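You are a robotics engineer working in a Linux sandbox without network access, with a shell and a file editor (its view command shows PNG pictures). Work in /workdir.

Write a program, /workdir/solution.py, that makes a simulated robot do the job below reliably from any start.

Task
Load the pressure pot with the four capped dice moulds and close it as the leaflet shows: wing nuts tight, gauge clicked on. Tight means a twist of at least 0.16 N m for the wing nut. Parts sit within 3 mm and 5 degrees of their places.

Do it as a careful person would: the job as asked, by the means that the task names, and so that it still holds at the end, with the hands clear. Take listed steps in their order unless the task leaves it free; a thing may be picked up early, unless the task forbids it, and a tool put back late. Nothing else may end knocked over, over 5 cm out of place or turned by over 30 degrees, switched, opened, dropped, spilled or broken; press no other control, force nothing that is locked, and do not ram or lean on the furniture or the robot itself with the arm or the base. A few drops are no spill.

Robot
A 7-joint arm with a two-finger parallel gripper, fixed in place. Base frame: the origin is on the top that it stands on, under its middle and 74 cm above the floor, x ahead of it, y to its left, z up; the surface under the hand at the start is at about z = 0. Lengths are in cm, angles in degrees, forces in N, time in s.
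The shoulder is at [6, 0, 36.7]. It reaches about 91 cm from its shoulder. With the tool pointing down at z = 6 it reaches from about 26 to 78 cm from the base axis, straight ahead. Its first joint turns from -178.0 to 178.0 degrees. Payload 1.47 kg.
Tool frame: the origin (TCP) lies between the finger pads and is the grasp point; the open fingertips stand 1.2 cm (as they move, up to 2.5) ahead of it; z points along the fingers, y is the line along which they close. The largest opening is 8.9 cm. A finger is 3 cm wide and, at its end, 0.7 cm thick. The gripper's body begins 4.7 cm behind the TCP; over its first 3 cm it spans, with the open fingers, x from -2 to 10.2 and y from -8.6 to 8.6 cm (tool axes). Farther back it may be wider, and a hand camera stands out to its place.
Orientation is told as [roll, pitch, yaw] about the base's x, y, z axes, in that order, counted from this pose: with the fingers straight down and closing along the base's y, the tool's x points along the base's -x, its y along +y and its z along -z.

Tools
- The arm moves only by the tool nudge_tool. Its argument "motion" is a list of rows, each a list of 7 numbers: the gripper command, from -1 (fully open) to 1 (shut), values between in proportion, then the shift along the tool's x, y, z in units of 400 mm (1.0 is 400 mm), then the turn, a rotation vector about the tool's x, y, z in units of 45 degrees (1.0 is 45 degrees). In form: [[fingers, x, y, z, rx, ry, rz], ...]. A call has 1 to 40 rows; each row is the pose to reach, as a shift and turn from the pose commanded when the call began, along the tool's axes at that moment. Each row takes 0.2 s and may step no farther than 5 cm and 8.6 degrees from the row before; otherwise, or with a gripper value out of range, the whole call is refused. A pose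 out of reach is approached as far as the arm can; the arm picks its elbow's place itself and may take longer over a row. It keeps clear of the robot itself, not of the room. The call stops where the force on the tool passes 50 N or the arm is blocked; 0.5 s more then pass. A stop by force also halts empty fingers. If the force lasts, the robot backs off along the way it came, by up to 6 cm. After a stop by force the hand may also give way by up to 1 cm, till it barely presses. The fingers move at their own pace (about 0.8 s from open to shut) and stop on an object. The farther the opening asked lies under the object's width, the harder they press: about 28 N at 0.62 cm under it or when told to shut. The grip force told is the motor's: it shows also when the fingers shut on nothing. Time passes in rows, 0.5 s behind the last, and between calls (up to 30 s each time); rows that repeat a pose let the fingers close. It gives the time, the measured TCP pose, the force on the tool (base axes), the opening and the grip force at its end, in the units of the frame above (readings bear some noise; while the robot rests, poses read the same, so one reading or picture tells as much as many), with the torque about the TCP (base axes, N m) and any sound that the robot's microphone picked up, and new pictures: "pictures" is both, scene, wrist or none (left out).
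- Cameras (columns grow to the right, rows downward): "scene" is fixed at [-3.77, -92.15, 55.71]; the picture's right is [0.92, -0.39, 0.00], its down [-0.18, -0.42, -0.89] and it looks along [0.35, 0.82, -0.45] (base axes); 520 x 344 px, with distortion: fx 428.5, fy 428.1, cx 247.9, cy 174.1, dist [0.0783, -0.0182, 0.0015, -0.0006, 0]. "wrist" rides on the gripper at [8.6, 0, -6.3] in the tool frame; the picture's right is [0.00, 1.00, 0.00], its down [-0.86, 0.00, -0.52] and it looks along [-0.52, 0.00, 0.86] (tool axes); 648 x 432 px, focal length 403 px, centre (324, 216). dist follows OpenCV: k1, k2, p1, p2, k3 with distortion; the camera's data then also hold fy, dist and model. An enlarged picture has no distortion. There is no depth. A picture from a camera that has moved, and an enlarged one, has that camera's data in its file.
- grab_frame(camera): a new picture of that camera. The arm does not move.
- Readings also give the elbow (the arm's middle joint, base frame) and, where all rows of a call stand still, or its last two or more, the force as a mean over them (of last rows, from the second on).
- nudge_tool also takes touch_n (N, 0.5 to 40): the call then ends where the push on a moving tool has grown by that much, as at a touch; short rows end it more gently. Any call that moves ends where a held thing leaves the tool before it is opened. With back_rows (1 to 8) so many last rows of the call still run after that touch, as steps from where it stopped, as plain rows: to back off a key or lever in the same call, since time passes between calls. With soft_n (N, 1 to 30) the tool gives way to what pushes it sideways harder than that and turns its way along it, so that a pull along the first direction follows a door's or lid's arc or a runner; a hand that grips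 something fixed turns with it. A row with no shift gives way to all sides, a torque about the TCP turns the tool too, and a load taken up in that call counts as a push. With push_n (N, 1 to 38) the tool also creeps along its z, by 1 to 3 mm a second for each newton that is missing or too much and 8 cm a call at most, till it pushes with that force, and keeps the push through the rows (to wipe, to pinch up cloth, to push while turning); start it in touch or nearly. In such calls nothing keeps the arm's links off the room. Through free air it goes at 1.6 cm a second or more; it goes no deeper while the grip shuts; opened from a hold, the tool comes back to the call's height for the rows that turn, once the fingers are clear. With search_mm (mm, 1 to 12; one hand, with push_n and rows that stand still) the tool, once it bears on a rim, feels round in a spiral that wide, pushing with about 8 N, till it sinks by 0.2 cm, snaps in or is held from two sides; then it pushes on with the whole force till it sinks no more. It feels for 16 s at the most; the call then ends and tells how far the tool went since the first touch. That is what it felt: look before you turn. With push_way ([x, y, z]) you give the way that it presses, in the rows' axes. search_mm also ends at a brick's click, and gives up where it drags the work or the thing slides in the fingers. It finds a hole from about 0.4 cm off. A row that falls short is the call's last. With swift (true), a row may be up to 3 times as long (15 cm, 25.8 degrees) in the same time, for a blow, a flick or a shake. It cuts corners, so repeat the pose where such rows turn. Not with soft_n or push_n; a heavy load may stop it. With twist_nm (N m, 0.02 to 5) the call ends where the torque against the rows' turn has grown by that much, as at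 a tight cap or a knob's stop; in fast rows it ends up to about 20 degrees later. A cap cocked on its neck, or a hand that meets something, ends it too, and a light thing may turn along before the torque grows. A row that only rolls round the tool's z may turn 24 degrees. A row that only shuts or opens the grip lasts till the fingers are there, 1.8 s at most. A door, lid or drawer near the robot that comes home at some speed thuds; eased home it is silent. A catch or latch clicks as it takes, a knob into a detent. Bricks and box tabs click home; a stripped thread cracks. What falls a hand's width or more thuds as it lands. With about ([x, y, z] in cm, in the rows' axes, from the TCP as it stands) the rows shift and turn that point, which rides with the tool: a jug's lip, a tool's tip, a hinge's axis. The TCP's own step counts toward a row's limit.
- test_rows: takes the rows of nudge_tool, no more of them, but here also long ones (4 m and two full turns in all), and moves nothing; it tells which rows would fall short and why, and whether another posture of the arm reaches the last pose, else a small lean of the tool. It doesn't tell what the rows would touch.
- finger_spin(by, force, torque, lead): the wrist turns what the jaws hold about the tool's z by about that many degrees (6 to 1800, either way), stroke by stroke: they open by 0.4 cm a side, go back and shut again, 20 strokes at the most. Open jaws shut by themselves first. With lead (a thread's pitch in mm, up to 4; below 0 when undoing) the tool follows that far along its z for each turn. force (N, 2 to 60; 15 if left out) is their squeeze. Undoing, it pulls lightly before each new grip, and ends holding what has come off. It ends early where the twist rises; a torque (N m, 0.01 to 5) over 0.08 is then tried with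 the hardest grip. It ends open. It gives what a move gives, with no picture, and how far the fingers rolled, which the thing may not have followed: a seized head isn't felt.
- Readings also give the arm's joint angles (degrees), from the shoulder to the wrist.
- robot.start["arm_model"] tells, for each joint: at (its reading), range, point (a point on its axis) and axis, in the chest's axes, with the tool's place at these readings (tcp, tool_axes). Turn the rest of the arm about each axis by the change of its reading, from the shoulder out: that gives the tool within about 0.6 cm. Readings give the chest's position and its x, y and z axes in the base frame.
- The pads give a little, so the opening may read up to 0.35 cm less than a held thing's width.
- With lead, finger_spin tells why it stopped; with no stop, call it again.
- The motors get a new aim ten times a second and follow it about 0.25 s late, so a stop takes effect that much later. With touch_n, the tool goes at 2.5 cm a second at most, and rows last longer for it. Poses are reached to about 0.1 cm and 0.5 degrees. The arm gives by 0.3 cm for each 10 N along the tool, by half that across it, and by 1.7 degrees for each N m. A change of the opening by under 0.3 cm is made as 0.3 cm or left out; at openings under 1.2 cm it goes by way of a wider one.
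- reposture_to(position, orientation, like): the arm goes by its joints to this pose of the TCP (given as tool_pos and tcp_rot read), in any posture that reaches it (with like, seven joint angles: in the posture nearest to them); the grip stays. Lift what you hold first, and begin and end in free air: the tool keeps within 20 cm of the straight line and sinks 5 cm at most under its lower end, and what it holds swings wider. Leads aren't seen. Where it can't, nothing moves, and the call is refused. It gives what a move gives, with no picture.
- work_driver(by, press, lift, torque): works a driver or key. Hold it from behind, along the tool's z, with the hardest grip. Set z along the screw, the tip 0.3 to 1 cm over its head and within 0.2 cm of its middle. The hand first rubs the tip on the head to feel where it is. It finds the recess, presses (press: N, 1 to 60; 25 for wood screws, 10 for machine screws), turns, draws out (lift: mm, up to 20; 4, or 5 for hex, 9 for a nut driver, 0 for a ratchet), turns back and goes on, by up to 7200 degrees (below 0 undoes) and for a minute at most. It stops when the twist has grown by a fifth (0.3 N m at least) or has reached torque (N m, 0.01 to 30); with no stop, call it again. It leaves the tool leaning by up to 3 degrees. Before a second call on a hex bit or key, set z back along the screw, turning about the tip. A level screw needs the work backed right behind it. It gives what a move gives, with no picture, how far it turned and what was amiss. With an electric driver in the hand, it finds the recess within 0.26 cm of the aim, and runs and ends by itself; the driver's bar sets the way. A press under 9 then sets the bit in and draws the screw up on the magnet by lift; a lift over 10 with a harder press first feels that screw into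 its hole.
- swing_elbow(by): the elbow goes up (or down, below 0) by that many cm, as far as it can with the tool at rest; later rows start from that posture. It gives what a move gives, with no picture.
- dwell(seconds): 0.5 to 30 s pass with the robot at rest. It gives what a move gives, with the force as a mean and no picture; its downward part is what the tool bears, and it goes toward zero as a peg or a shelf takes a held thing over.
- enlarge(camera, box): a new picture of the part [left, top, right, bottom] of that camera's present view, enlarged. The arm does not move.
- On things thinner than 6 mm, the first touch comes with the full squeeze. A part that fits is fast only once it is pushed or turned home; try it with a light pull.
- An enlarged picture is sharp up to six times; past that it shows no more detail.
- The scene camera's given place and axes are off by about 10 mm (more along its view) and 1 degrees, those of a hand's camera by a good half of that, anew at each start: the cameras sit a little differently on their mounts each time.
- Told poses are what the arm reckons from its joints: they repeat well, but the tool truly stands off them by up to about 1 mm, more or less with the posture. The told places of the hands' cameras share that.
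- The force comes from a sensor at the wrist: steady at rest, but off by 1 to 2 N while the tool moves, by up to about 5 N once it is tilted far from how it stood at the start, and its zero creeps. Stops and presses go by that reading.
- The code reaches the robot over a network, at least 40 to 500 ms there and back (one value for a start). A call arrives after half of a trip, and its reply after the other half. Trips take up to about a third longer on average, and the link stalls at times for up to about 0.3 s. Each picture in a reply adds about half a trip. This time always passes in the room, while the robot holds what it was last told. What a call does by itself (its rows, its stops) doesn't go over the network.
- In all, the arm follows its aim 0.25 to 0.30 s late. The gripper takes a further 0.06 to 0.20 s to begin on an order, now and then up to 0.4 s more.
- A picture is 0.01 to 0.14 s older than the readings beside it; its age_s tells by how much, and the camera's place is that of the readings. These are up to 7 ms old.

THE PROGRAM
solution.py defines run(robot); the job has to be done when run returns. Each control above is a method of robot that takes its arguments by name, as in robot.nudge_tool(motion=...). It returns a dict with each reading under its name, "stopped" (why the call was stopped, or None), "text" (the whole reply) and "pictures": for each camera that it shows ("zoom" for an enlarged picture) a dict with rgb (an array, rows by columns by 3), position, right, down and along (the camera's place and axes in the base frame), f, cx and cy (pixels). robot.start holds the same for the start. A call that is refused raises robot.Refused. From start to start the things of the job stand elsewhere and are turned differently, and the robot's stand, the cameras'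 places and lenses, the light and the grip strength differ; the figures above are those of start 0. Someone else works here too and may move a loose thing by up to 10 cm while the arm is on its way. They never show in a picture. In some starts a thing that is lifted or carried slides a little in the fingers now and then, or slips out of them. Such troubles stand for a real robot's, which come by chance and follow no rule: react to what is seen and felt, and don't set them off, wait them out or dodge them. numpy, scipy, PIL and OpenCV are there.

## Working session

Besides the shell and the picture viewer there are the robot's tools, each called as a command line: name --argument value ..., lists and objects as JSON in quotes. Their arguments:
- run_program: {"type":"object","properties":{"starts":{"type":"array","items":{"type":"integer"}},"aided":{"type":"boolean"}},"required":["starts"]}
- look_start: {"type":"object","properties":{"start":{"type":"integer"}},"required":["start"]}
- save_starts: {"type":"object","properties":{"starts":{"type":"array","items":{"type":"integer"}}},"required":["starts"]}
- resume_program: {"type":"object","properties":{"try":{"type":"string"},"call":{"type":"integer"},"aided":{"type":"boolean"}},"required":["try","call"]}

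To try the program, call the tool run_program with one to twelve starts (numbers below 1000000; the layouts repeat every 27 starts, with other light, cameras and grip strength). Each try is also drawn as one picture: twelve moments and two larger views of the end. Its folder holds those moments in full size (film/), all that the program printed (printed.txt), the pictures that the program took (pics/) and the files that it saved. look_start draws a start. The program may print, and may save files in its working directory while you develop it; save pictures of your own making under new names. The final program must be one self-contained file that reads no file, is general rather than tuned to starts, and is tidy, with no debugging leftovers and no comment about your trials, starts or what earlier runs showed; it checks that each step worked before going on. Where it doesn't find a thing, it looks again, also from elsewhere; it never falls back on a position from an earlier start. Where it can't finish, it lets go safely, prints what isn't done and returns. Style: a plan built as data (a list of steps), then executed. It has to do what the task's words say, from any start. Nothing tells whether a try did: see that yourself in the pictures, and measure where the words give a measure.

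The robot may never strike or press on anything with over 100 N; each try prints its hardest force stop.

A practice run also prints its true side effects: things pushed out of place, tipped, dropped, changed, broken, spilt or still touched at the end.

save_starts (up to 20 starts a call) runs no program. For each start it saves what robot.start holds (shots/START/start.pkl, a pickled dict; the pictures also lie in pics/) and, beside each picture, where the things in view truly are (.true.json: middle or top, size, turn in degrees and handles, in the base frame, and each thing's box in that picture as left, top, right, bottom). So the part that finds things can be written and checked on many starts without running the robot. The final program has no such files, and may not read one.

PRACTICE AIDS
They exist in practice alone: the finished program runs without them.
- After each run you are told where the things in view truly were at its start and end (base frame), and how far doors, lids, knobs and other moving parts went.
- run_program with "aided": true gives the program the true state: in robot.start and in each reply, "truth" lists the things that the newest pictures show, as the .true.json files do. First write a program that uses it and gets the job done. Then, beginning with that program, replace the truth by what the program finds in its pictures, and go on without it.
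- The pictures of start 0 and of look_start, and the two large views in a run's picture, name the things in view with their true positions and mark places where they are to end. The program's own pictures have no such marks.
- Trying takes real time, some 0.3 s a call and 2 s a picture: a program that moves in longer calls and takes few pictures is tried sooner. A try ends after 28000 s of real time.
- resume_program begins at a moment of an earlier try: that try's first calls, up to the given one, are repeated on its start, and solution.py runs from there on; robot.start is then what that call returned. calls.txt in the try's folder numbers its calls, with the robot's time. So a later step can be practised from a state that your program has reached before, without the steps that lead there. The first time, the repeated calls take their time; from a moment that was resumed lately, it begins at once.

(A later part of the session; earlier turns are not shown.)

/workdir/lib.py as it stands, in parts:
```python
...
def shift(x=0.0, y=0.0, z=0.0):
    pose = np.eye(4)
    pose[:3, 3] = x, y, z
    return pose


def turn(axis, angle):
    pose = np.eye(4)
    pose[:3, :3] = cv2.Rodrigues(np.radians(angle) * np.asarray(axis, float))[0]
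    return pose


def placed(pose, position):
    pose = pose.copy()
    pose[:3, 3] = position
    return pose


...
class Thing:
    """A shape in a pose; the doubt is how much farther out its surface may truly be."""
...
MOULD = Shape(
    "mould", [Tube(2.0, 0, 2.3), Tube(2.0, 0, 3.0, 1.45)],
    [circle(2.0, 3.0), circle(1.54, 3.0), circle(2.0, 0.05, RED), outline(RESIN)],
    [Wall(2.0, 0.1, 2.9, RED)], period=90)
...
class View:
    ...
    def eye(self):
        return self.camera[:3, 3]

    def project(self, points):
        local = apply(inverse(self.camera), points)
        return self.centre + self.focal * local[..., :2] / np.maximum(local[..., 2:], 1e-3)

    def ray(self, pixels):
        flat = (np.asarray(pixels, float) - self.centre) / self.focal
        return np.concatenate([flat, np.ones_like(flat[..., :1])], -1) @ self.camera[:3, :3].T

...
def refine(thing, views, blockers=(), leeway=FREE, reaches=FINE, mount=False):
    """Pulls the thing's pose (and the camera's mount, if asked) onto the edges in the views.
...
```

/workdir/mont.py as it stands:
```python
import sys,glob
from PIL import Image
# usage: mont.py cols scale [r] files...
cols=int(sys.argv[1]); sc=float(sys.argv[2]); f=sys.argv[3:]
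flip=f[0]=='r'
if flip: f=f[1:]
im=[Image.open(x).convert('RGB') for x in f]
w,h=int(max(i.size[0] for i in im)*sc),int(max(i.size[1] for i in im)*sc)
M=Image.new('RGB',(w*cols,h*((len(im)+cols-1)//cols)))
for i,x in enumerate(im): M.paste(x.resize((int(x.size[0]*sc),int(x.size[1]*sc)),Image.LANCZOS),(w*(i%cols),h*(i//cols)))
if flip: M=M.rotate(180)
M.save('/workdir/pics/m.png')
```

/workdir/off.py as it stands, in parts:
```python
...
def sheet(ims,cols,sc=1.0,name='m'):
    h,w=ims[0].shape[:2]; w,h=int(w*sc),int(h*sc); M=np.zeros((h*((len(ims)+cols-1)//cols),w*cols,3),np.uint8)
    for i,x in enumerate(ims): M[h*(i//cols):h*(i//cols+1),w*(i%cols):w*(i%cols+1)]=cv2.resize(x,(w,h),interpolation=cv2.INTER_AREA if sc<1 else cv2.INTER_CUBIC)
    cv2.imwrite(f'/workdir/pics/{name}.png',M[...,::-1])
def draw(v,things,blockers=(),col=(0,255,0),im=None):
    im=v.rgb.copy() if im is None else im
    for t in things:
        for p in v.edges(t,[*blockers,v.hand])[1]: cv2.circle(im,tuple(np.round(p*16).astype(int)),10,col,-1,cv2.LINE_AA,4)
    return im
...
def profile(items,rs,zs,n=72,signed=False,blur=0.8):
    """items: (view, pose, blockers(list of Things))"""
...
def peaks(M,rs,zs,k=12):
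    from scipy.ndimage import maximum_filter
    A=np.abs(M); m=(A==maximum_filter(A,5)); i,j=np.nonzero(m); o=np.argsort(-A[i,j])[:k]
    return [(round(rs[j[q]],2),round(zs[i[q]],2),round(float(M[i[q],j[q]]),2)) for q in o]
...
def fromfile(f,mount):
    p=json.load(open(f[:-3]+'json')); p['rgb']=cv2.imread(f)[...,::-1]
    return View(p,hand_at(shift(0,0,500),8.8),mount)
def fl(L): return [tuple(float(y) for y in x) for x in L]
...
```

```bash
cd /workdir && R=runs/011_start0; ls $R/pics | grep png | tr '\n' ' '; cat runs/006_start0/pics/003_wrist.json runs/006_start0/pics/005_zoom.json runs/006_start0/pics/006_zoom.json; echo; cat $R/pics/084_zoom.json; sed -n '96,101p' $R/calls.txt | cut -c1-300; python3 mont.py 3 1 $R/pics/{059,061,098,100,143,145}_wrist.png
```

```text
000_scene.png 000_wrist.png 005_wrist.png 007_wrist.png 010_wrist.png 012_wrist.png 015_wrist.png 017_wrist.png 020_wrist.png 022_wrist.png 025_wrist.png 033_wrist.png 035_wrist.png 038_wrist.png 041_wrist.png 043_wrist.png 047_zoom.png 051_zoom.png 059_zoom.png 075_wrist.png 077_wrist.png 088_wrist.png 092_wrist.png 096_zoom.png 098_zoom.png 105_zoom.png 121_wrist.png 124_wrist.png 135_wrist.png 140_wrist.png 144_zoom.png 147_zoom.png 153_zoom.png 173_wrist.png 175_wrist.png 186_wrist.png 190_wrist.png 194_zoom.png 196_zoom.png 203_zoom.png 229_wrist.png 231_wrist.png 242_wrist.png 247_wrist.png 251_zoom.png 253_zoom.png 260_zoom.png 272_wrist.png 275_wrist.png 286_wrist.png 289_wrist.png 293_zoom.png 296_zoom.png {"position": [44.19, -40.27, 27.9], "right": [-0.8658, -0.5003, -0.0018], "down": [-0.4975, 0.8604, 0.1104], "along": [-0.0537, 0.0965, -0.9939], "f": 402.7, "cx": 324.0, "cy": 216.0, "age_s": 0.033}{"position": [44.21, -40.27, 27.93], "right": [-0.8655, -0.5008, -0.002], "down": [-0.498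, 0.8601, 0.11], "along": [-0.0535, 0.0962, -0.9939], "f": 510.2, "cx": 323.4, "cy": 219.2, "age_s": 0.042}{"position": [44.21, -40.27, 27.93], "right": [-0.8655, -0.5009, -0.0019], "down": [-0.498, 0.8601, 0.1101], "along": [-0.0535, 0.0962, -0.9939], "f": 1298.2, "cx": 322.4, "cy": 212.8, "age_s": 0.02}
96 212.0 s nudge_tool
97 212.4 s grab_frame
98 217.0 s nudge_tool
99 217.4 s grab_frame
100 218.9 s nudge_tool
101 220.2 s nudge_toolcat: runs/011_start0/pics/084_zoom.json: No such file or directory
Traceback (most recent call last):
  File "/workdir/mont.py", line 7, in <module>
    im=[Image.open(x).convert('RGB') for x in f]
        ~~~~~~~~~~^^^
FileNotFoundError: [Errno 2] No such file or directory: 'runs/011_start0/pics/059_wrist.png'
```

View /workdir/pics/m.png

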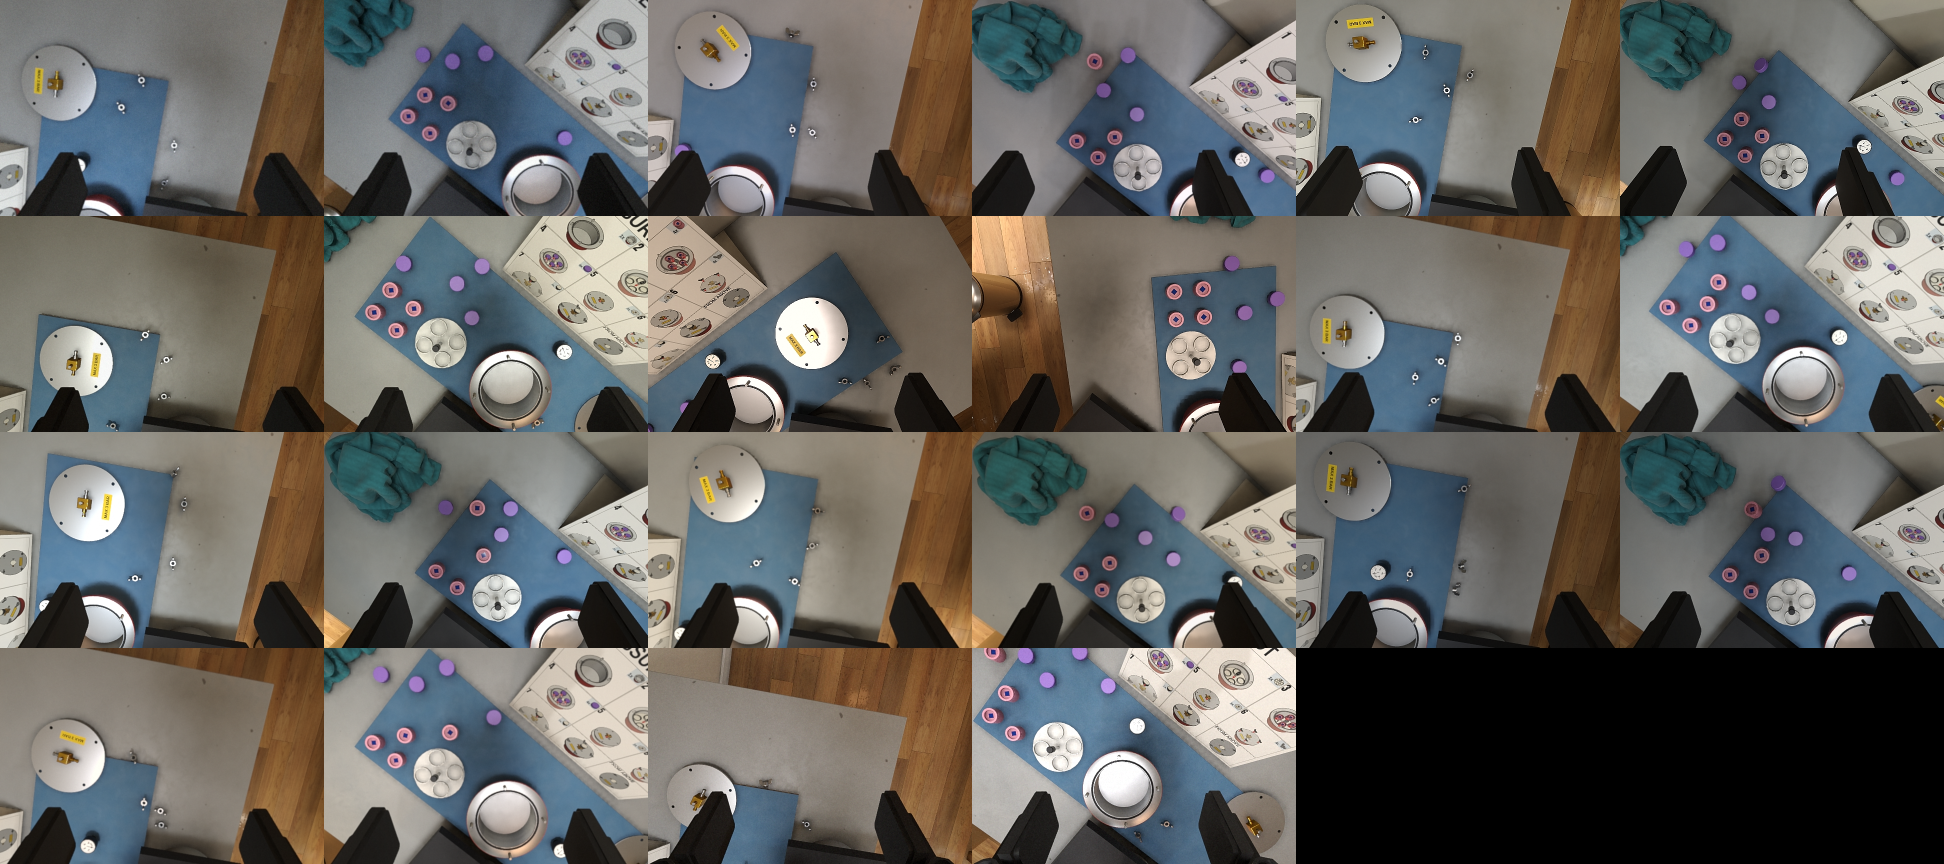

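```bash
cd /workdir && R=runs/011_start0; python3 mont.py 3 1 $R/pics/{075,077,121,124,173,175}_wrist.png; cat $R/pics/105_zoom.json
```

```text
{"position": [33.07, 32.44, 15.17], "right": [-0.7033, -0.7105, -0.0205], "down": [-0.5468, 0.5224, 0.6542], "along": [-0.4542, 0.4714, -0.756], "f": 1011.4, "cx": 283.8, "cy": 281.3, "age_s": 0.04}
```

View /workdir/pics/m.png

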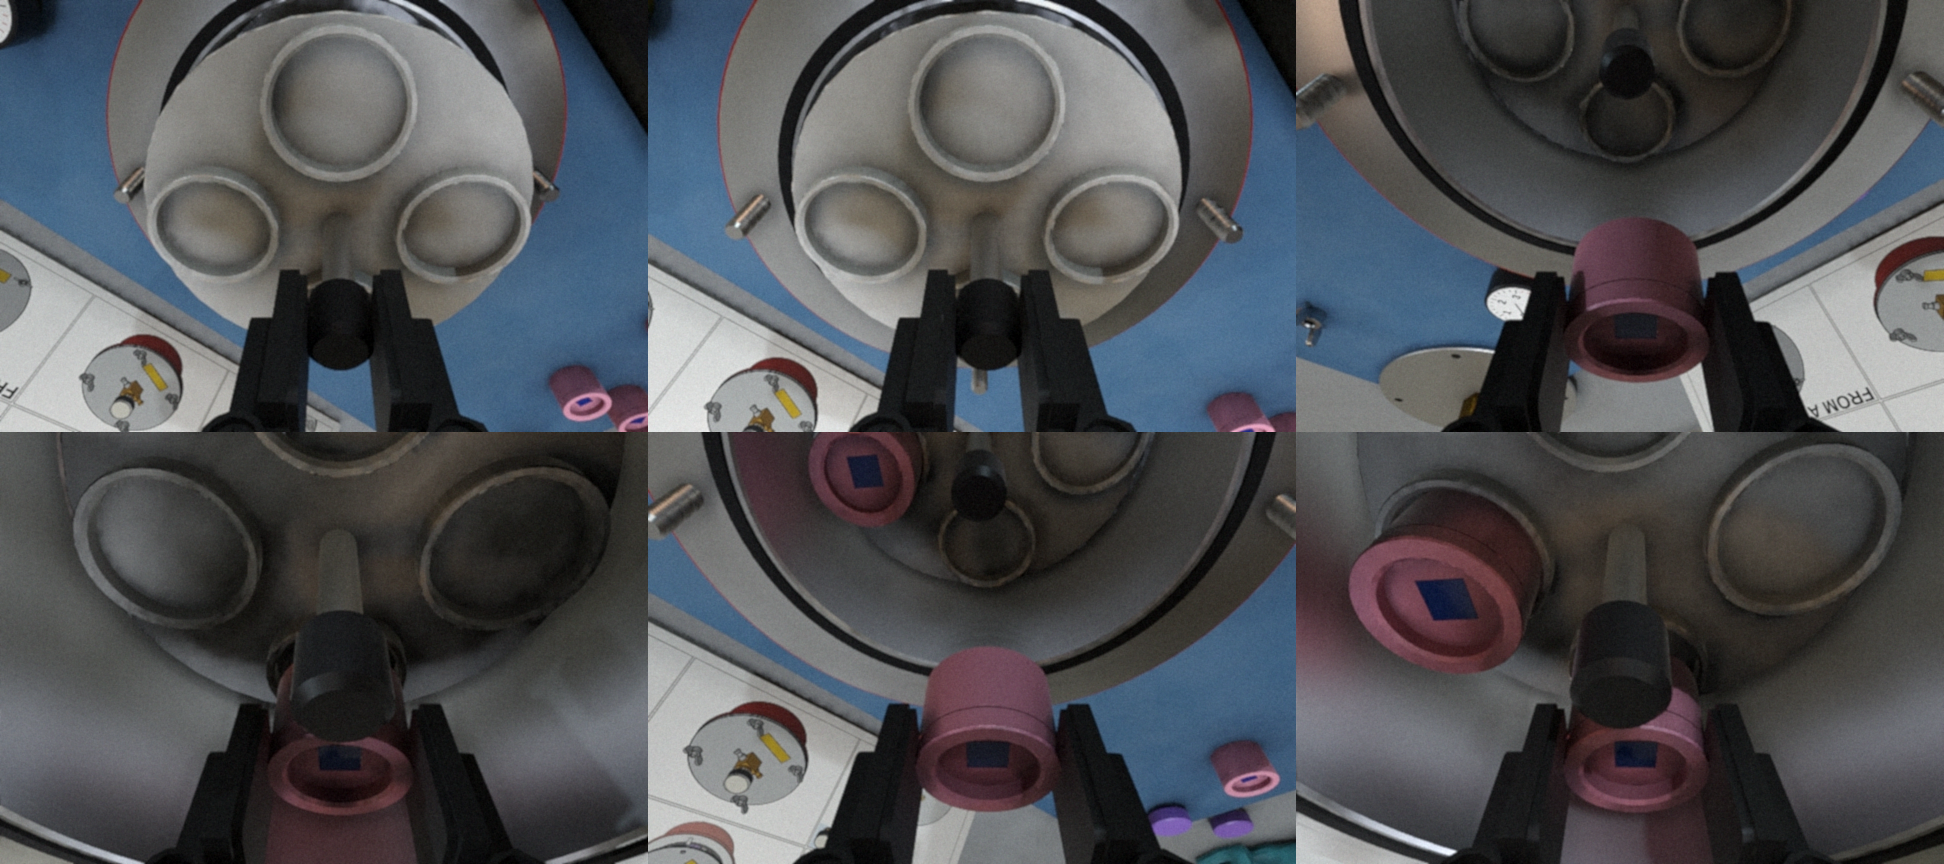

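```bash
cd /workdir && cat > t13.py <<'E'
from off import *
mount=placed(turn(np.array([-0.05,-0.65,0.08]),1),(-.38,.25,.5))
F=lambda r,*n:[fromfile(glob.glob(f'runs/{r}/pics/{k:03d}_*.png')[0],mount) for k in n]
# zoom vs plain by phase correlation
for a,b in ((3,6),(10,11),(15,17),(21,22),(32,33),(55,56),(60,62)):
    A,B=F('006_start0',a,b); h,w=B.rgb.shape[:2]
    g=np.stack(np.meshgrid(np.arange(w),np.arange(h)),-1).astype(float)
    d=np.linalg.norm(A.eye-B.eye)
    P=B.eye+B.ray(g)*20; m=cv2.remap(cv2.cvtColor(A.rgb,cv2.COLOR_RGB2GRAY).astype(np.float32),A.project(P).astype(np.float32),None,cv2.INTER_CUBIC)
    Bg=cv2.GaussianBlur(cv2.cvtColor(B.rgb,cv2.COLOR_RGB2GRAY).astype(np.float32),(0,0),B.focal/A.focal*.6)
    W=np.eye(2,3,dtype=np.float32); _,W=cv2.findTransformECC(Bg,m,W,cv2.MOTION_AFFINE)
    print(a,b,round(B.focal/A.focal,2),round(d,3),'shift base px',(W@np.array([w/2,h/2,1])-(w/2,h/2))*A.focal/B.focal,'scale',W[0,0].round(4),W[1,1].round(4))
items=[];ims=[]
for (x,y,yaw),n in (((26,39.5,90),(96,98,105)),((18.5,32.1,90),(144,147,153)),((18.5,39.5,90),(194,196,203)),((28.2,33.4,135),(251,253,260))):
    vs=F('011_start0',*n); T=refine(Thing(MOULD,shift(x,y,1)@turn(Z,yaw)),vs); print(T.pose[:3,3],T.score)
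    items+=[(v,T.pose,[]) for v in vs]; ims+=[draw(v,[T]) for v in vs]
rs,zs=np.arange(1.2,2.2,.01),np.arange(1.9,3.3,.01)
M=profile(items,rs,zs); print(fl(peaks(M,rs,zs,8)))
r2,z2=np.arange(1.7,2.2,.01),np.arange(-.3,.4,.01); print(fl(peaks(profile(items,r2,z2),r2,z2,3)))
sheet(ims[:6],3,1)
E
python3 t13.py
```

```text
3 6 3.22 0.036 shift base px [ 0.04 -0.17] scale 0.9973 0.9957
10 11 3.21 0.036 shift base px [ 0.2  -0.15] scale 1.0009 0.9995
15 17 4.32 0.014 shift base px [-0.33  0.14] scale 1.0157 1.0079
21 22 5.89 0.043 shift base px [0.57 0.39] scale 1.0049 0.9918
32 33 3.93 0.05 shift base px [-0.   -0.38] scale 1.0119 1.0097
55 56 3.22 0.06 shift base px [-0.16  0.75] scale 1.0007 1.0002
60 62 3.93 0.014 shift base px [-0.14  0.23] scale 1.0009 0.9953
[26.08 39.56  1.14] 0.5701390162348966
[18.5  32.14  1.13] 0.658407466696265
[18.51 39.52  1.1 ] 0.6446791904693439
[28.19 33.46  1.13] 0.7470036365153281
[(2.0, 2.96, 1.48), (1.45, 2.87, 1.11), (1.55, 2.98, 0.95), (2.08, 2.47, 0.86), (1.5, 2.24, 0.83), (1.54, 2.78, 0.82), (2.01, 2.29, 0.8), (1.97, 2.32, 0.77)]
[(2.01, 0.11, 0.81), (2.14, 0.36, 0.62), (1.85, -0.21, 0.6)]
```

View /workdir/pics/m.png

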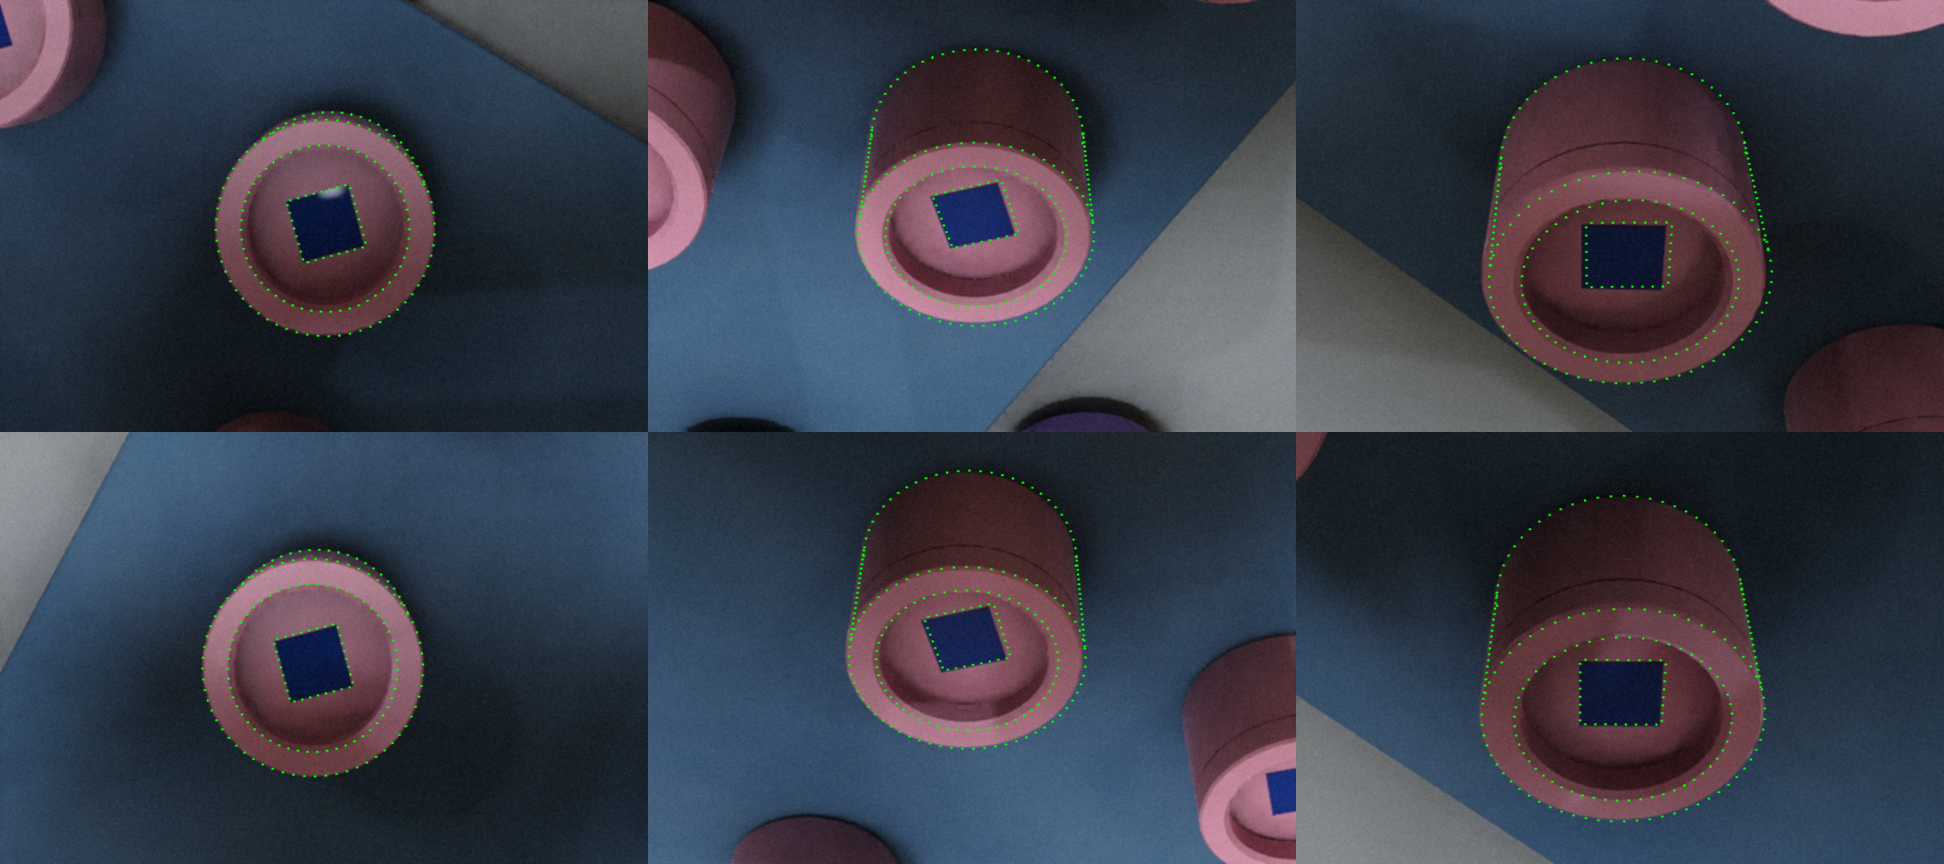

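```bash
cd /workdir && wc -l src/*.py && cat build.sh && cat src/DEBUG.py && cat src/a_head.py src/b_shapes.py
```

```text
   34 src/DEBUG.py
   96 src/a_head.py
  290 src/b_shapes.py
   66 src/c_kin.py
  189 src/d_fit.py
  219 src/e_arm.py
  183 src/f_grasp.py
  131 src/g_find.py
  181 src/h_bench.py
  141 src/i_job.py
 1530 total
#!/bin/bash
# lib.py = all sources + debug; solution.py = lib + experiment file, or (no argument) the final program without DEV lines
cd /workdir; cat src/[a-z]_*.py src/DEBUG.py > lib.py
if [ -n "$1" ]; then cat lib.py "$1" > solution.py; else cat src/[a-z]_*.py | grep -v '# DEV$' > solution.py; fi


import pickle, time
_T0 = time.time()
_TRUTH = []
_CALLS = [0]
_NAMES = {'mould carrier': CARRIER, 'dice mould': MOULD, 'mould cap': CAP, 'pot cover': COVER, 'wing nut': NUT, 'pressure gauge': GAUGE, 'pressure pot': POT}
_LOG = open('log.txt', 'w') if __name__ != 'lib' else None
def _fmt(x):
    if isinstance(x, np.ndarray): return '[' + ' '.join(f'{v:.2f}' for v in x.ravel()) + ']'
    if isinstance(x, float): return f'{x:.2f}'
    return str(x)
def log(*a):
    print(f"#{_CALLS[0]} {time.time()-_T0:.0f}s", *map(_fmt, a), file=_LOG, flush=True)
def truth(thing):
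    c = [t for t in _TRUTH if _NAMES.get(t['name']) is thing.shape]
    if not c: return ()
    t = min(c, key=lambda t: np.linalg.norm(thing.middle - t['centre']))
    return ('| err', thing.middle - t['centre'], 'tilt', t['tilt'], 'yawerr', float(wrap(bearing(thing.pose[:3, 0]) - t['yaw'], thing.shape.period or 1e-9)))
class Spy:
    def __init__(self, robot): self._r = robot; self.start = robot.start; self.Refused = robot.Refused
    def __getattr__(self, name):
        def call(**k):
            _CALLS[0] += 1
            try: r = getattr(self._r, name)(**k)
            except self.Refused as e:
                log('REFUSED', name, str(e)[:200]); raise
            if name in ('grab_frame', 'enlarge') and 'truth' in r: _TRUTH[:] = r['truth']
            if r.get('stopped') and 'as much as was asked' not in r['stopped']: log('STOPPED', name, r['stopped'])
            if r.get('would fall short'): log('SHORT', str(r['would fall short'])[:300])
            for line in r.get('text', '').split('\n'):
                if 'sound' in line.lower() or 'heard' in line.lower(): log('SOUND', line[:200])
            return r
        return call
"""Loads the pressure pot with its four capped dice moulds and closes it as the leaflet shows.

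Lengths are in cm and angles in degrees; a pose is a 4 x 4 matrix in the base frame.
Things are found by fitting the edges of their shapes to pictures from the wrist camera.
"""
import heapq
import itertools
from dataclasses import dataclass, field, replace
from functools import lru_cache

import cv2
import numpy as np
from numpy.lib.stride_tricks import sliding_window_view
from scipy.signal import fftconvolve
from scipy.spatial import ConvexHull
from scipy.spatial.transform import Rotation

X, Y, Z = np.eye(3)


class Trouble(Exception):
    """A step did not work out."""


# ---------------------------------------------------------------- poses

def shift(x=0.0, y=0.0, z=0.0):
    pose = np.eye(4)
    pose[:3, 3] = x, y, z
    return pose


def turn(axis, angle):
    pose = np.eye(4)
    pose[:3, :3] = cv2.Rodrigues(np.radians(angle) * np.asarray(axis, float))[0]
    return pose


def placed(pose, position):
    pose = pose.copy()
    pose[:3, 3] = position
    return pose


def inverse(pose):
    back = np.eye(4)
    back[:3, :3] = pose[:3, :3].T
    back[:3, 3] = -pose[:3, :3].T @ pose[:3, 3]
    return back


def apply(pose, points):
    return np.asarray(points, float) @ pose[:3, :3].T + pose[:3, 3]


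def unit(vector):
    return vector / np.maximum(np.linalg.norm(vector, axis=-1, keepdims=True), 1e-9)


def wrap(angle, period=360.0):
    return (angle + period / 2) % period - period / 2


def bearing(vector):
    return float(np.degrees(np.arctan2(vector[1], vector[0])))


def angle_between(a, b):
    return float(np.degrees(np.arccos(np.clip(unit(a) @ unit(b), -1, 1))))


def tilt_of(pose):
    return angle_between(pose[:3, 2], Z)


def turn_vector(pose):
    return Rotation.from_matrix(pose[:3, :3]).as_rotvec(degrees=True)


def righting(axis, toward=Z):
    """The shortest turn that brings one direction to another."""
    about = np.cross(axis, toward)
    return turn(unit(about) if np.linalg.norm(about) > 1e-6 else X, angle_between(axis, toward))


def upright(pose):
    return placed(righting(pose[:3, 2]) @ pose, pose[:3, 3])


def apart(a, b):
    """The level distance between two poses."""
    return float(np.linalg.norm(a[:2, 3] - b[:2, 3]))


DOWN = turn(Y, 180)


# ---------------------------------------------------------------- shapes

SKIN = 0.03


@dataclass
class Tube:
    """An upright cylinder, hollow if it has a bore."""
    radius: float
    low: float
    high: float
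    bore: float = 0.0
    at: tuple = (0.0, 0.0)

    def gap(self, points):
        r = np.hypot(points[..., 0] - self.at[0], points[..., 1] - self.at[1])
        side = np.maximum(r - self.radius, self.bore - r) if self.bore else r - self.radius
        end = np.maximum(points[..., 2] - self.high, self.low - points[..., 2])
        return np.hypot(np.maximum(side, 0), np.maximum(end, 0)) + np.minimum(np.maximum(side, end), 0)

    def hides(self, points, rays):
        start, way = points[:, :2] - self.at, rays[:, :2]
        a, b = np.maximum((way * way).sum(1), 1e-9), (start * way).sum(1)

        def span(radius):
            root = np.sqrt(np.maximum(b * b - a * ((start * start).sum(1) - radius ** 2), 0))
            return (-b - root) / a, (-b + root) / a

        rise = np.where(np.abs(rays[:, 2]) < 1e-9, 1e-9, rays[:, 2])
        ends = (self.low + SKIN - points[:, 2]) / rise, (self.high - SKIN - points[:, 2]) / rise
        enter, leave = span(self.radius - SKIN)
        enter = np.maximum(np.maximum(enter, np.minimum(*ends)), 0)
        leave = np.minimum(np.minimum(leave, np.maximum(*ends)), 1)
        hit = enter < leave
        if self.bore:
            first, last = span(self.bore + SKIN)
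            hit &= (enter < first) | (leave > last)
        return hit

    def skin(self):
        angles = np.linspace(0, 2 * np.pi, max(16, int(5 * self.radius)), endpoint=False)
        return np.array([(self.at[0] + self.radius * np.cos(a), self.at[1] + self.radius * np.sin(a), z)
                         for a in angles for z in (self.low, self.high)])


class Hull:
    """The convex body round some corners."""

    def __init__(self, corners):
        self.corners = np.array(corners, float)
        self.planes = np.unique(ConvexHull(self.corners).equations.round(6), axis=0)

    def gap(self, points):
        return (points @ self.planes[:, :3].T + self.planes[:, 3]).max(-1)

    def hides(self, points, rays):
        height = points @ self.planes[:, :3].T + self.planes[:, 3] + SKIN
        rate = rays @ self.planes[:, :3].T
        at = -height / np.where(np.abs(rate) < 1e-9, 1e-9, rate)
        return np.where(rate < 0, at, 0).max(1).clip(0) < np.where(rate >= 0, at, 1).min(1).clip(None, 1)

    def skin(self):
        return self.corners


def box(xs, ys, zs):
    return Hull(list(itertools.product(xs, ys, zs)))


ANY, DARK, BRIGHT, RED, PURPLE, BLUE, YELLOW = np.array(
    [(0, 0, 0), (-1, -1, -1), (1, 1, 1), (1, -1, 0), (1, -2, 1), (-1, -1, 1), (1, 1, -2)], float)


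def stroke(a, b, tint=ANY, pitch=0.14):
    """A straight edge, as rows of a point, the direction there and the tint that shows on its left."""
    a, b = np.array(a, float), np.array(b, float)
    count = max(2, int(np.linalg.norm(b - a) / pitch))
    return np.c_[a + np.outer((np.arange(count) + 0.5) / count, b - a), np.tile([*unit(b - a), *tint], (count, 1))]


def outline(corners, tint=ANY, pitch=0.14, closed=True):
    return np.vstack([stroke(a, b, tint, pitch) for a, b in zip(corners, corners[1:] + corners[:1] * closed)])


def circle(radius, z, tint=ANY, at=(0, 0)):
    a = np.linspace(0, 2 * np.pi, int(np.clip(42 * radius ** 0.6, 24, 130)), endpoint=False)
    return np.c_[at[0] + radius * np.cos(a), at[1] + radius * np.sin(a), np.full(len(a), z),
                 -np.sin(a), np.cos(a), np.tile([0, *tint], (len(a), 1))]


@dataclass
class Wall:
    """The side of a cylinder, whose two edges lie where the eye's rays graze it."""
    radius: float
    low: float
    high: float
    tint: tuple = (0, 0, 0)
    at: tuple = (0.0, 0.0)

    def edges(self, eye):
        to_eye = eye[:2] - self.at
        if np.linalg.norm(to_eye) < 1.5 * self.radius:
            return []
        swing, strokes = np.arccos(self.radius / np.linalg.norm(to_eye)), []
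        for side in (-1, 1):
            a = np.arctan2(to_eye[1], to_eye[0]) + side * swing
            x, y = self.at[0] + self.radius * np.cos(a), self.at[1] + self.radius * np.sin(a)
            strokes.append(stroke(*[(x, y, self.low), (x, y, self.high)][::side], self.tint))
        return strokes


@dataclass(eq=False)
class Shape:
    """A kind of thing, with its origin in the middle of its foot: its bodies and the edges that show.

    It looks the same again after a turn by its period about its axis.
    """
    name: str
    solids: list
    rims: list = field(default_factory=list)
    walls: list = field(default_factory=list)
    period: float = 0.0

    def __post_init__(self):
        self.skin = np.vstack([solid.skin() for solid in self.solids])
        self.height = self.skin[:, 2].max()
        self.middle = np.array([0, 0, self.height / 2])
        self.radius = np.linalg.norm(self.skin - self.middle, axis=1).max()

    def edges(self, eye):
        """The points of the edges that an eye at this place sees, their directions and their tints."""
        edges = np.vstack(self.rims + [edge for wall in self.walls for edge in wall.edges(eye)])
        rays = eye - edges[:, :3]
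        seen = ~self.hides(edges[:, :3], rays) & (np.abs((unit(rays) * edges[:, 3:6]).sum(1)) < 0.93)
        return np.split(edges[seen], 3, axis=1)

    def hides(self, points, rays):
        return np.any([solid.hides(points, rays) for solid in self.solids], axis=0)

    def gap(self, points):
        return np.min([solid.gap(points) for solid in self.solids], axis=0)


@dataclass(eq=False)
class Thing:
    """A shape in a pose; the doubt is how much farther out its surface may truly be."""
    shape: Shape
    pose: np.ndarray
    doubt: float = 0.0
    score: float = 0.0

    @property
    def middle(self):
        return apply(self.pose, self.shape.middle)

    @property
    def skin(self):
        return apply(self.pose, self.shape.skin)

    def gap(self, points):
        return self.shape.gap(apply(inverse(self.pose), points)) - self.doubt

    def hides(self, points, eye):
        back = inverse(self.pose)
        points = apply(back, points)
        return self.shape.hides(points, apply(back, eye) - points)


def diagonals(radius):
    return [(radius * np.cos(a), radius * np.sin(a)) for a in np.radians([45, 135, 225, 315])]


STUDS = diagonals(9.15)
RINGS = diagonals(4.4)
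POT_FLOOR, POT_FLANGE, POT_GASKET, STUD_TOP, POT_BORE = 0.85, 7.7, 7.82, 9.9, 7.4
CARRIER_FLOOR, RING_TOP = 0.4, 1.2
CAP_PLUG = 0.6
COVER_TOP, BLOCK_TOP, BLOCK_HALF = 0.6, 3.6, 1.35
HUB_RADIUS, HUB_TOP = 0.84, 1.1
WING = [(0.8, 0.33), (1.82, 0.87), (2.02, 1.97), (1.88, 2.2), (1.27, 2.2), (0.78, 1.12)]
LABEL = [(-3.5, -6.65, COVER_TOP), (3.5, -6.65, COVER_TOP), (3.5, -4.55, COVER_TOP), (-3.5, -4.55, COVER_TOP)]
RESIN = [(0.87, 0, 2.3), (0, 0.87, 2.3), (-0.87, 0, 2.3), (0, -0.87, 2.3)]

POT = Shape(
    "pot",
    [Tube(7.65, 0, POT_GASKET - 0.1, POT_BORE), Tube(7.65, 0, POT_FLOOR), Tube(10.3, 7.0, POT_FLANGE, POT_BORE)]
    + [Tube(0.4, POT_FLANGE, STUD_TOP, at=at) for at in STUDS],
    [circle(10.27, POT_FLANGE), circle(8.1, POT_GASKET, DARK), circle(7.6, POT_GASKET, BRIGHT)]
    + [circle(0.33, STUD_TOP, at=at) for at in STUDS],
    [Wall(0.4, POT_FLANGE + 0.1, STUD_TOP - 0.1, at=at) for at in STUDS], period=90)
CARRIER = Shape(
    "carrier",
    [Tube(7.15, 0, CARRIER_FLOOR), Tube(0.5, 0, 4.8), Tube(0.9, 4.8, 6.4)]
    + [Tube(2.36, 0, RING_TOP, 2.15, at) for at in RINGS],
    [circle(7.15, CARRIER_FLOOR), circle(0.73, 6.4), circle(0.9, 4.8, DARK)]
    + [circle(radius, RING_TOP, at=at) for at in RINGS for radius in (2.15, 2.36)],
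    [Wall(0.9, 4.8, 6.3, DARK), Wall(0.5, 0.6, 4.7)], period=90)
MOULD = Shape(
    "mould", [Tube(2.0, 0, 2.3), Tube(2.0, 0, 3.0, 1.45)],
    [circle(2.0, 3.0), circle(1.54, 3.0), circle(2.0, 0.05, RED), outline(RESIN)],
    [Wall(2.0, 0.1, 2.9, RED)], period=90)
CAP = Shape(
    "cap", [Tube(2.0, CAP_PLUG, 1.65), Tube(1.86, 1, 1.8), Tube(1.38, 0, 1)],
    [circle(1.85, 1.8), circle(2.0, 1.65), circle(2.0, CAP_PLUG), circle(1.38, 0.05)],
    [Wall(2.0, CAP_PLUG, 1.65, PURPLE)])
COVER = Shape(
    "cover",
    [Tube(10.3, 0, COVER_TOP), box((-BLOCK_HALF, BLOCK_HALF), (-BLOCK_HALF, BLOCK_HALF), (0, BLOCK_TOP)),
     box((-3.6, 3.6), (-0.5, 0.5), (1.15, 2.15)), Tube(0.45, 0, 4.9)],
    [circle(10.3, COVER_TOP), circle(0.45, 4.8), outline(LABEL, YELLOW, 0.3),
     outline([(x, y, BLOCK_TOP) for x, y in diagonals(BLOCK_HALF * 2 ** 0.5)], pitch=0.2)]
    + [circle(0.42, COVER_TOP, at=at) for at in STUDS],
    [Wall(0.45, BLOCK_TOP + 0.1, 4.8)], period=360)
NUT = Shape(
    "wing nut",
    [Tube(HUB_RADIUS, 0, HUB_TOP, 0.42)]
    + [Hull([(side * x, y, z) for x, z in WING for y in (-0.19, 0.19)]) for side in (-1, 1)],
    [circle(HUB_RADIUS, 0.03), circle(HUB_RADIUS, HUB_TOP - 0.03), circle(0.52, 0.0), circle(0.52, HUB_TOP)]
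    + [outline([(side * x, y, z) for x, z in WING], closed=False) for side in (-1, 1) for y in (-0.19, 0.19)],
    [Wall(HUB_RADIUS, 0.05, HUB_TOP - 0.05)], period=180)
GAUGE = Shape(
    "gauge", [Tube(2.2, 1.9, 3.8), Tube(1.2, 0, 2.0)],
    [circle(1.99, 3.8, BRIGHT), circle(2.2, 3.65), circle(2.2, 1.9), circle(1.2, 0.05)],
    [Wall(2.2, 1.9, 3.65, DARK), Wall(1.2, 0.1, 1.3)])

STAND = Thing(Shape("robot's stand", [box((-13.5, 12.6), (-16.3, 20.5), (6.8, 10)), Tube(11.5, 0, 7),
                                      Tube(6.4, 10, 11.2, at=(6, 0)), Tube(5.2, 10, 26, at=(6, 0)),
                                      Tube(3.0, 10, 120, at=(-11, 13))]), np.eye(4))
TABLE = Thing(Shape("table", [box((-150, 150), (-150, 150), (-50, 0))]), np.eye(4))

FULL_OPEN = 8.88


def tip_reach(opening):
    """How far the fingertips stand ahead of the TCP: they swing on links as they close."""
    return float(np.sqrt(5.5 ** 2 - (opening / 2 - 0.89) ** 2) - 2.95)


@lru_cache(maxsize=None)
def hand_shape(opening):
    """The gripper in the tool frame, with points all over its surface as its skin."""
    half, tip = opening / 2, tip_reach(opening)
    knuckle = np.interp(opening, (0, 1.8, 4.4, 8.9), (5.3, 5.9, 7.0, 8.6))
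    level = np.interp(opening, (0, 1.8, 4.4, 8.9), (-3.2, -3.4, -4.0, -6.2))
    blocks = []
    for side in (-1, 1):
        for width, section in (
                (1.5, [(half, tip - 3.85), (half, tip), (half + 0.7, tip - 3.85), (half + 0.7, tip)]),
                (1.0, [(half + 0.7, tip - 4), (half + 0.7, tip - 0.9), (half + 1.35, tip - 4), (half + 1.35, tip - 0.9)]),
                (1.45, [(min(half, 2.0), -4.6), (half + 0.4, tip - 3.6), (3.2, -4.6), (half + 1.7, tip - 3.9)]),
                (1.05, [(half + 1, tip - 4.6), (half + 1.3, tip - 3.4), (half + 2.6, tip - 6.3), (half + 3.6, tip - 5.3)]),
                (0.65, [(4.6, level - 3), (half + 3.3, tip - 5.1), (5.4, level - 3), (knuckle, level)])):
            blocks.append(([(x, side * y, z) for x in (-width, width) for y, z in section], 0.45))
    blocks.append(([(x * w, y, z) for x in (-1, 1) for y in (-4.9, 4.9) for w, z in ((3.7, -15), (2.4, -4.5))], 1.0))
    blocks.append((list(itertools.product((-5.6, -3.0), (-1.7, 1.7), (-11.6, -7.9))), 1.0))
    blocks.append(([(x, y, z) for y in (-1.3, 1.3) for x, z in ((7.5, -7.3), (9.6, -6.0), (8.8, -9.4), (10.9, -8.1))], 0.9))
    blocks.append(([(x, y, z) for y in (-0.8, 0.8) for x, z in ((3, -11.7), (8.1, -8.2), (3, -13.1), (8.8, -9.3))], 0.9))
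    skin = []
    for corners, pitch in blocks:
        cube = np.reshape(corners, (2, 2, 2, 3))
        counts = [2 + int(np.linalg.norm(np.diff(cube, axis=axis), axis=-1).max() / pitch) for axis in range(3)]
        weights = [np.linspace((1, 0), (0, 1), count) for count in counts]
        lattice = np.einsum("ia,jb,kc,abcd->ijkd", *weights, cube)
        inner = np.zeros(counts, bool)
        inner[1:-1, 1:-1, 1:-1] = True
        skin.append(lattice[~inner])
    shape = Shape("hand", [Hull(corners) for corners, _ in blocks[:11]])
    shape.skin = np.vstack(skin)
    return shape


def hand_at(pose, opening):
    return Thing(hand_shape(round(float(np.clip(opening, 0, FULL_OPEN)), 1)), pose)


def gaps(points, things, slack=0.0, within=3.0):
    """For each of the things that lie near these points, their least distance less their slack."""
    low, high, found = points.min(0), points.max(0), [within]
    for thing in things:
        if np.linalg.norm(thing.middle - thing.middle.clip(low, high)) < thing.shape.radius + within:
            local = apply(inverse(thing.pose), points)
            near = np.flatnonzero(local[:, 2] < thing.shape.height + within)
            if len(near):
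                found.append((thing.shape.gap(local[near]) - thing.doubt - (slack if np.isscalar(slack) else slack[near])).min())
    return np.array(found)


def clearance(points, things):
    return float(gaps(points, things).min())
```

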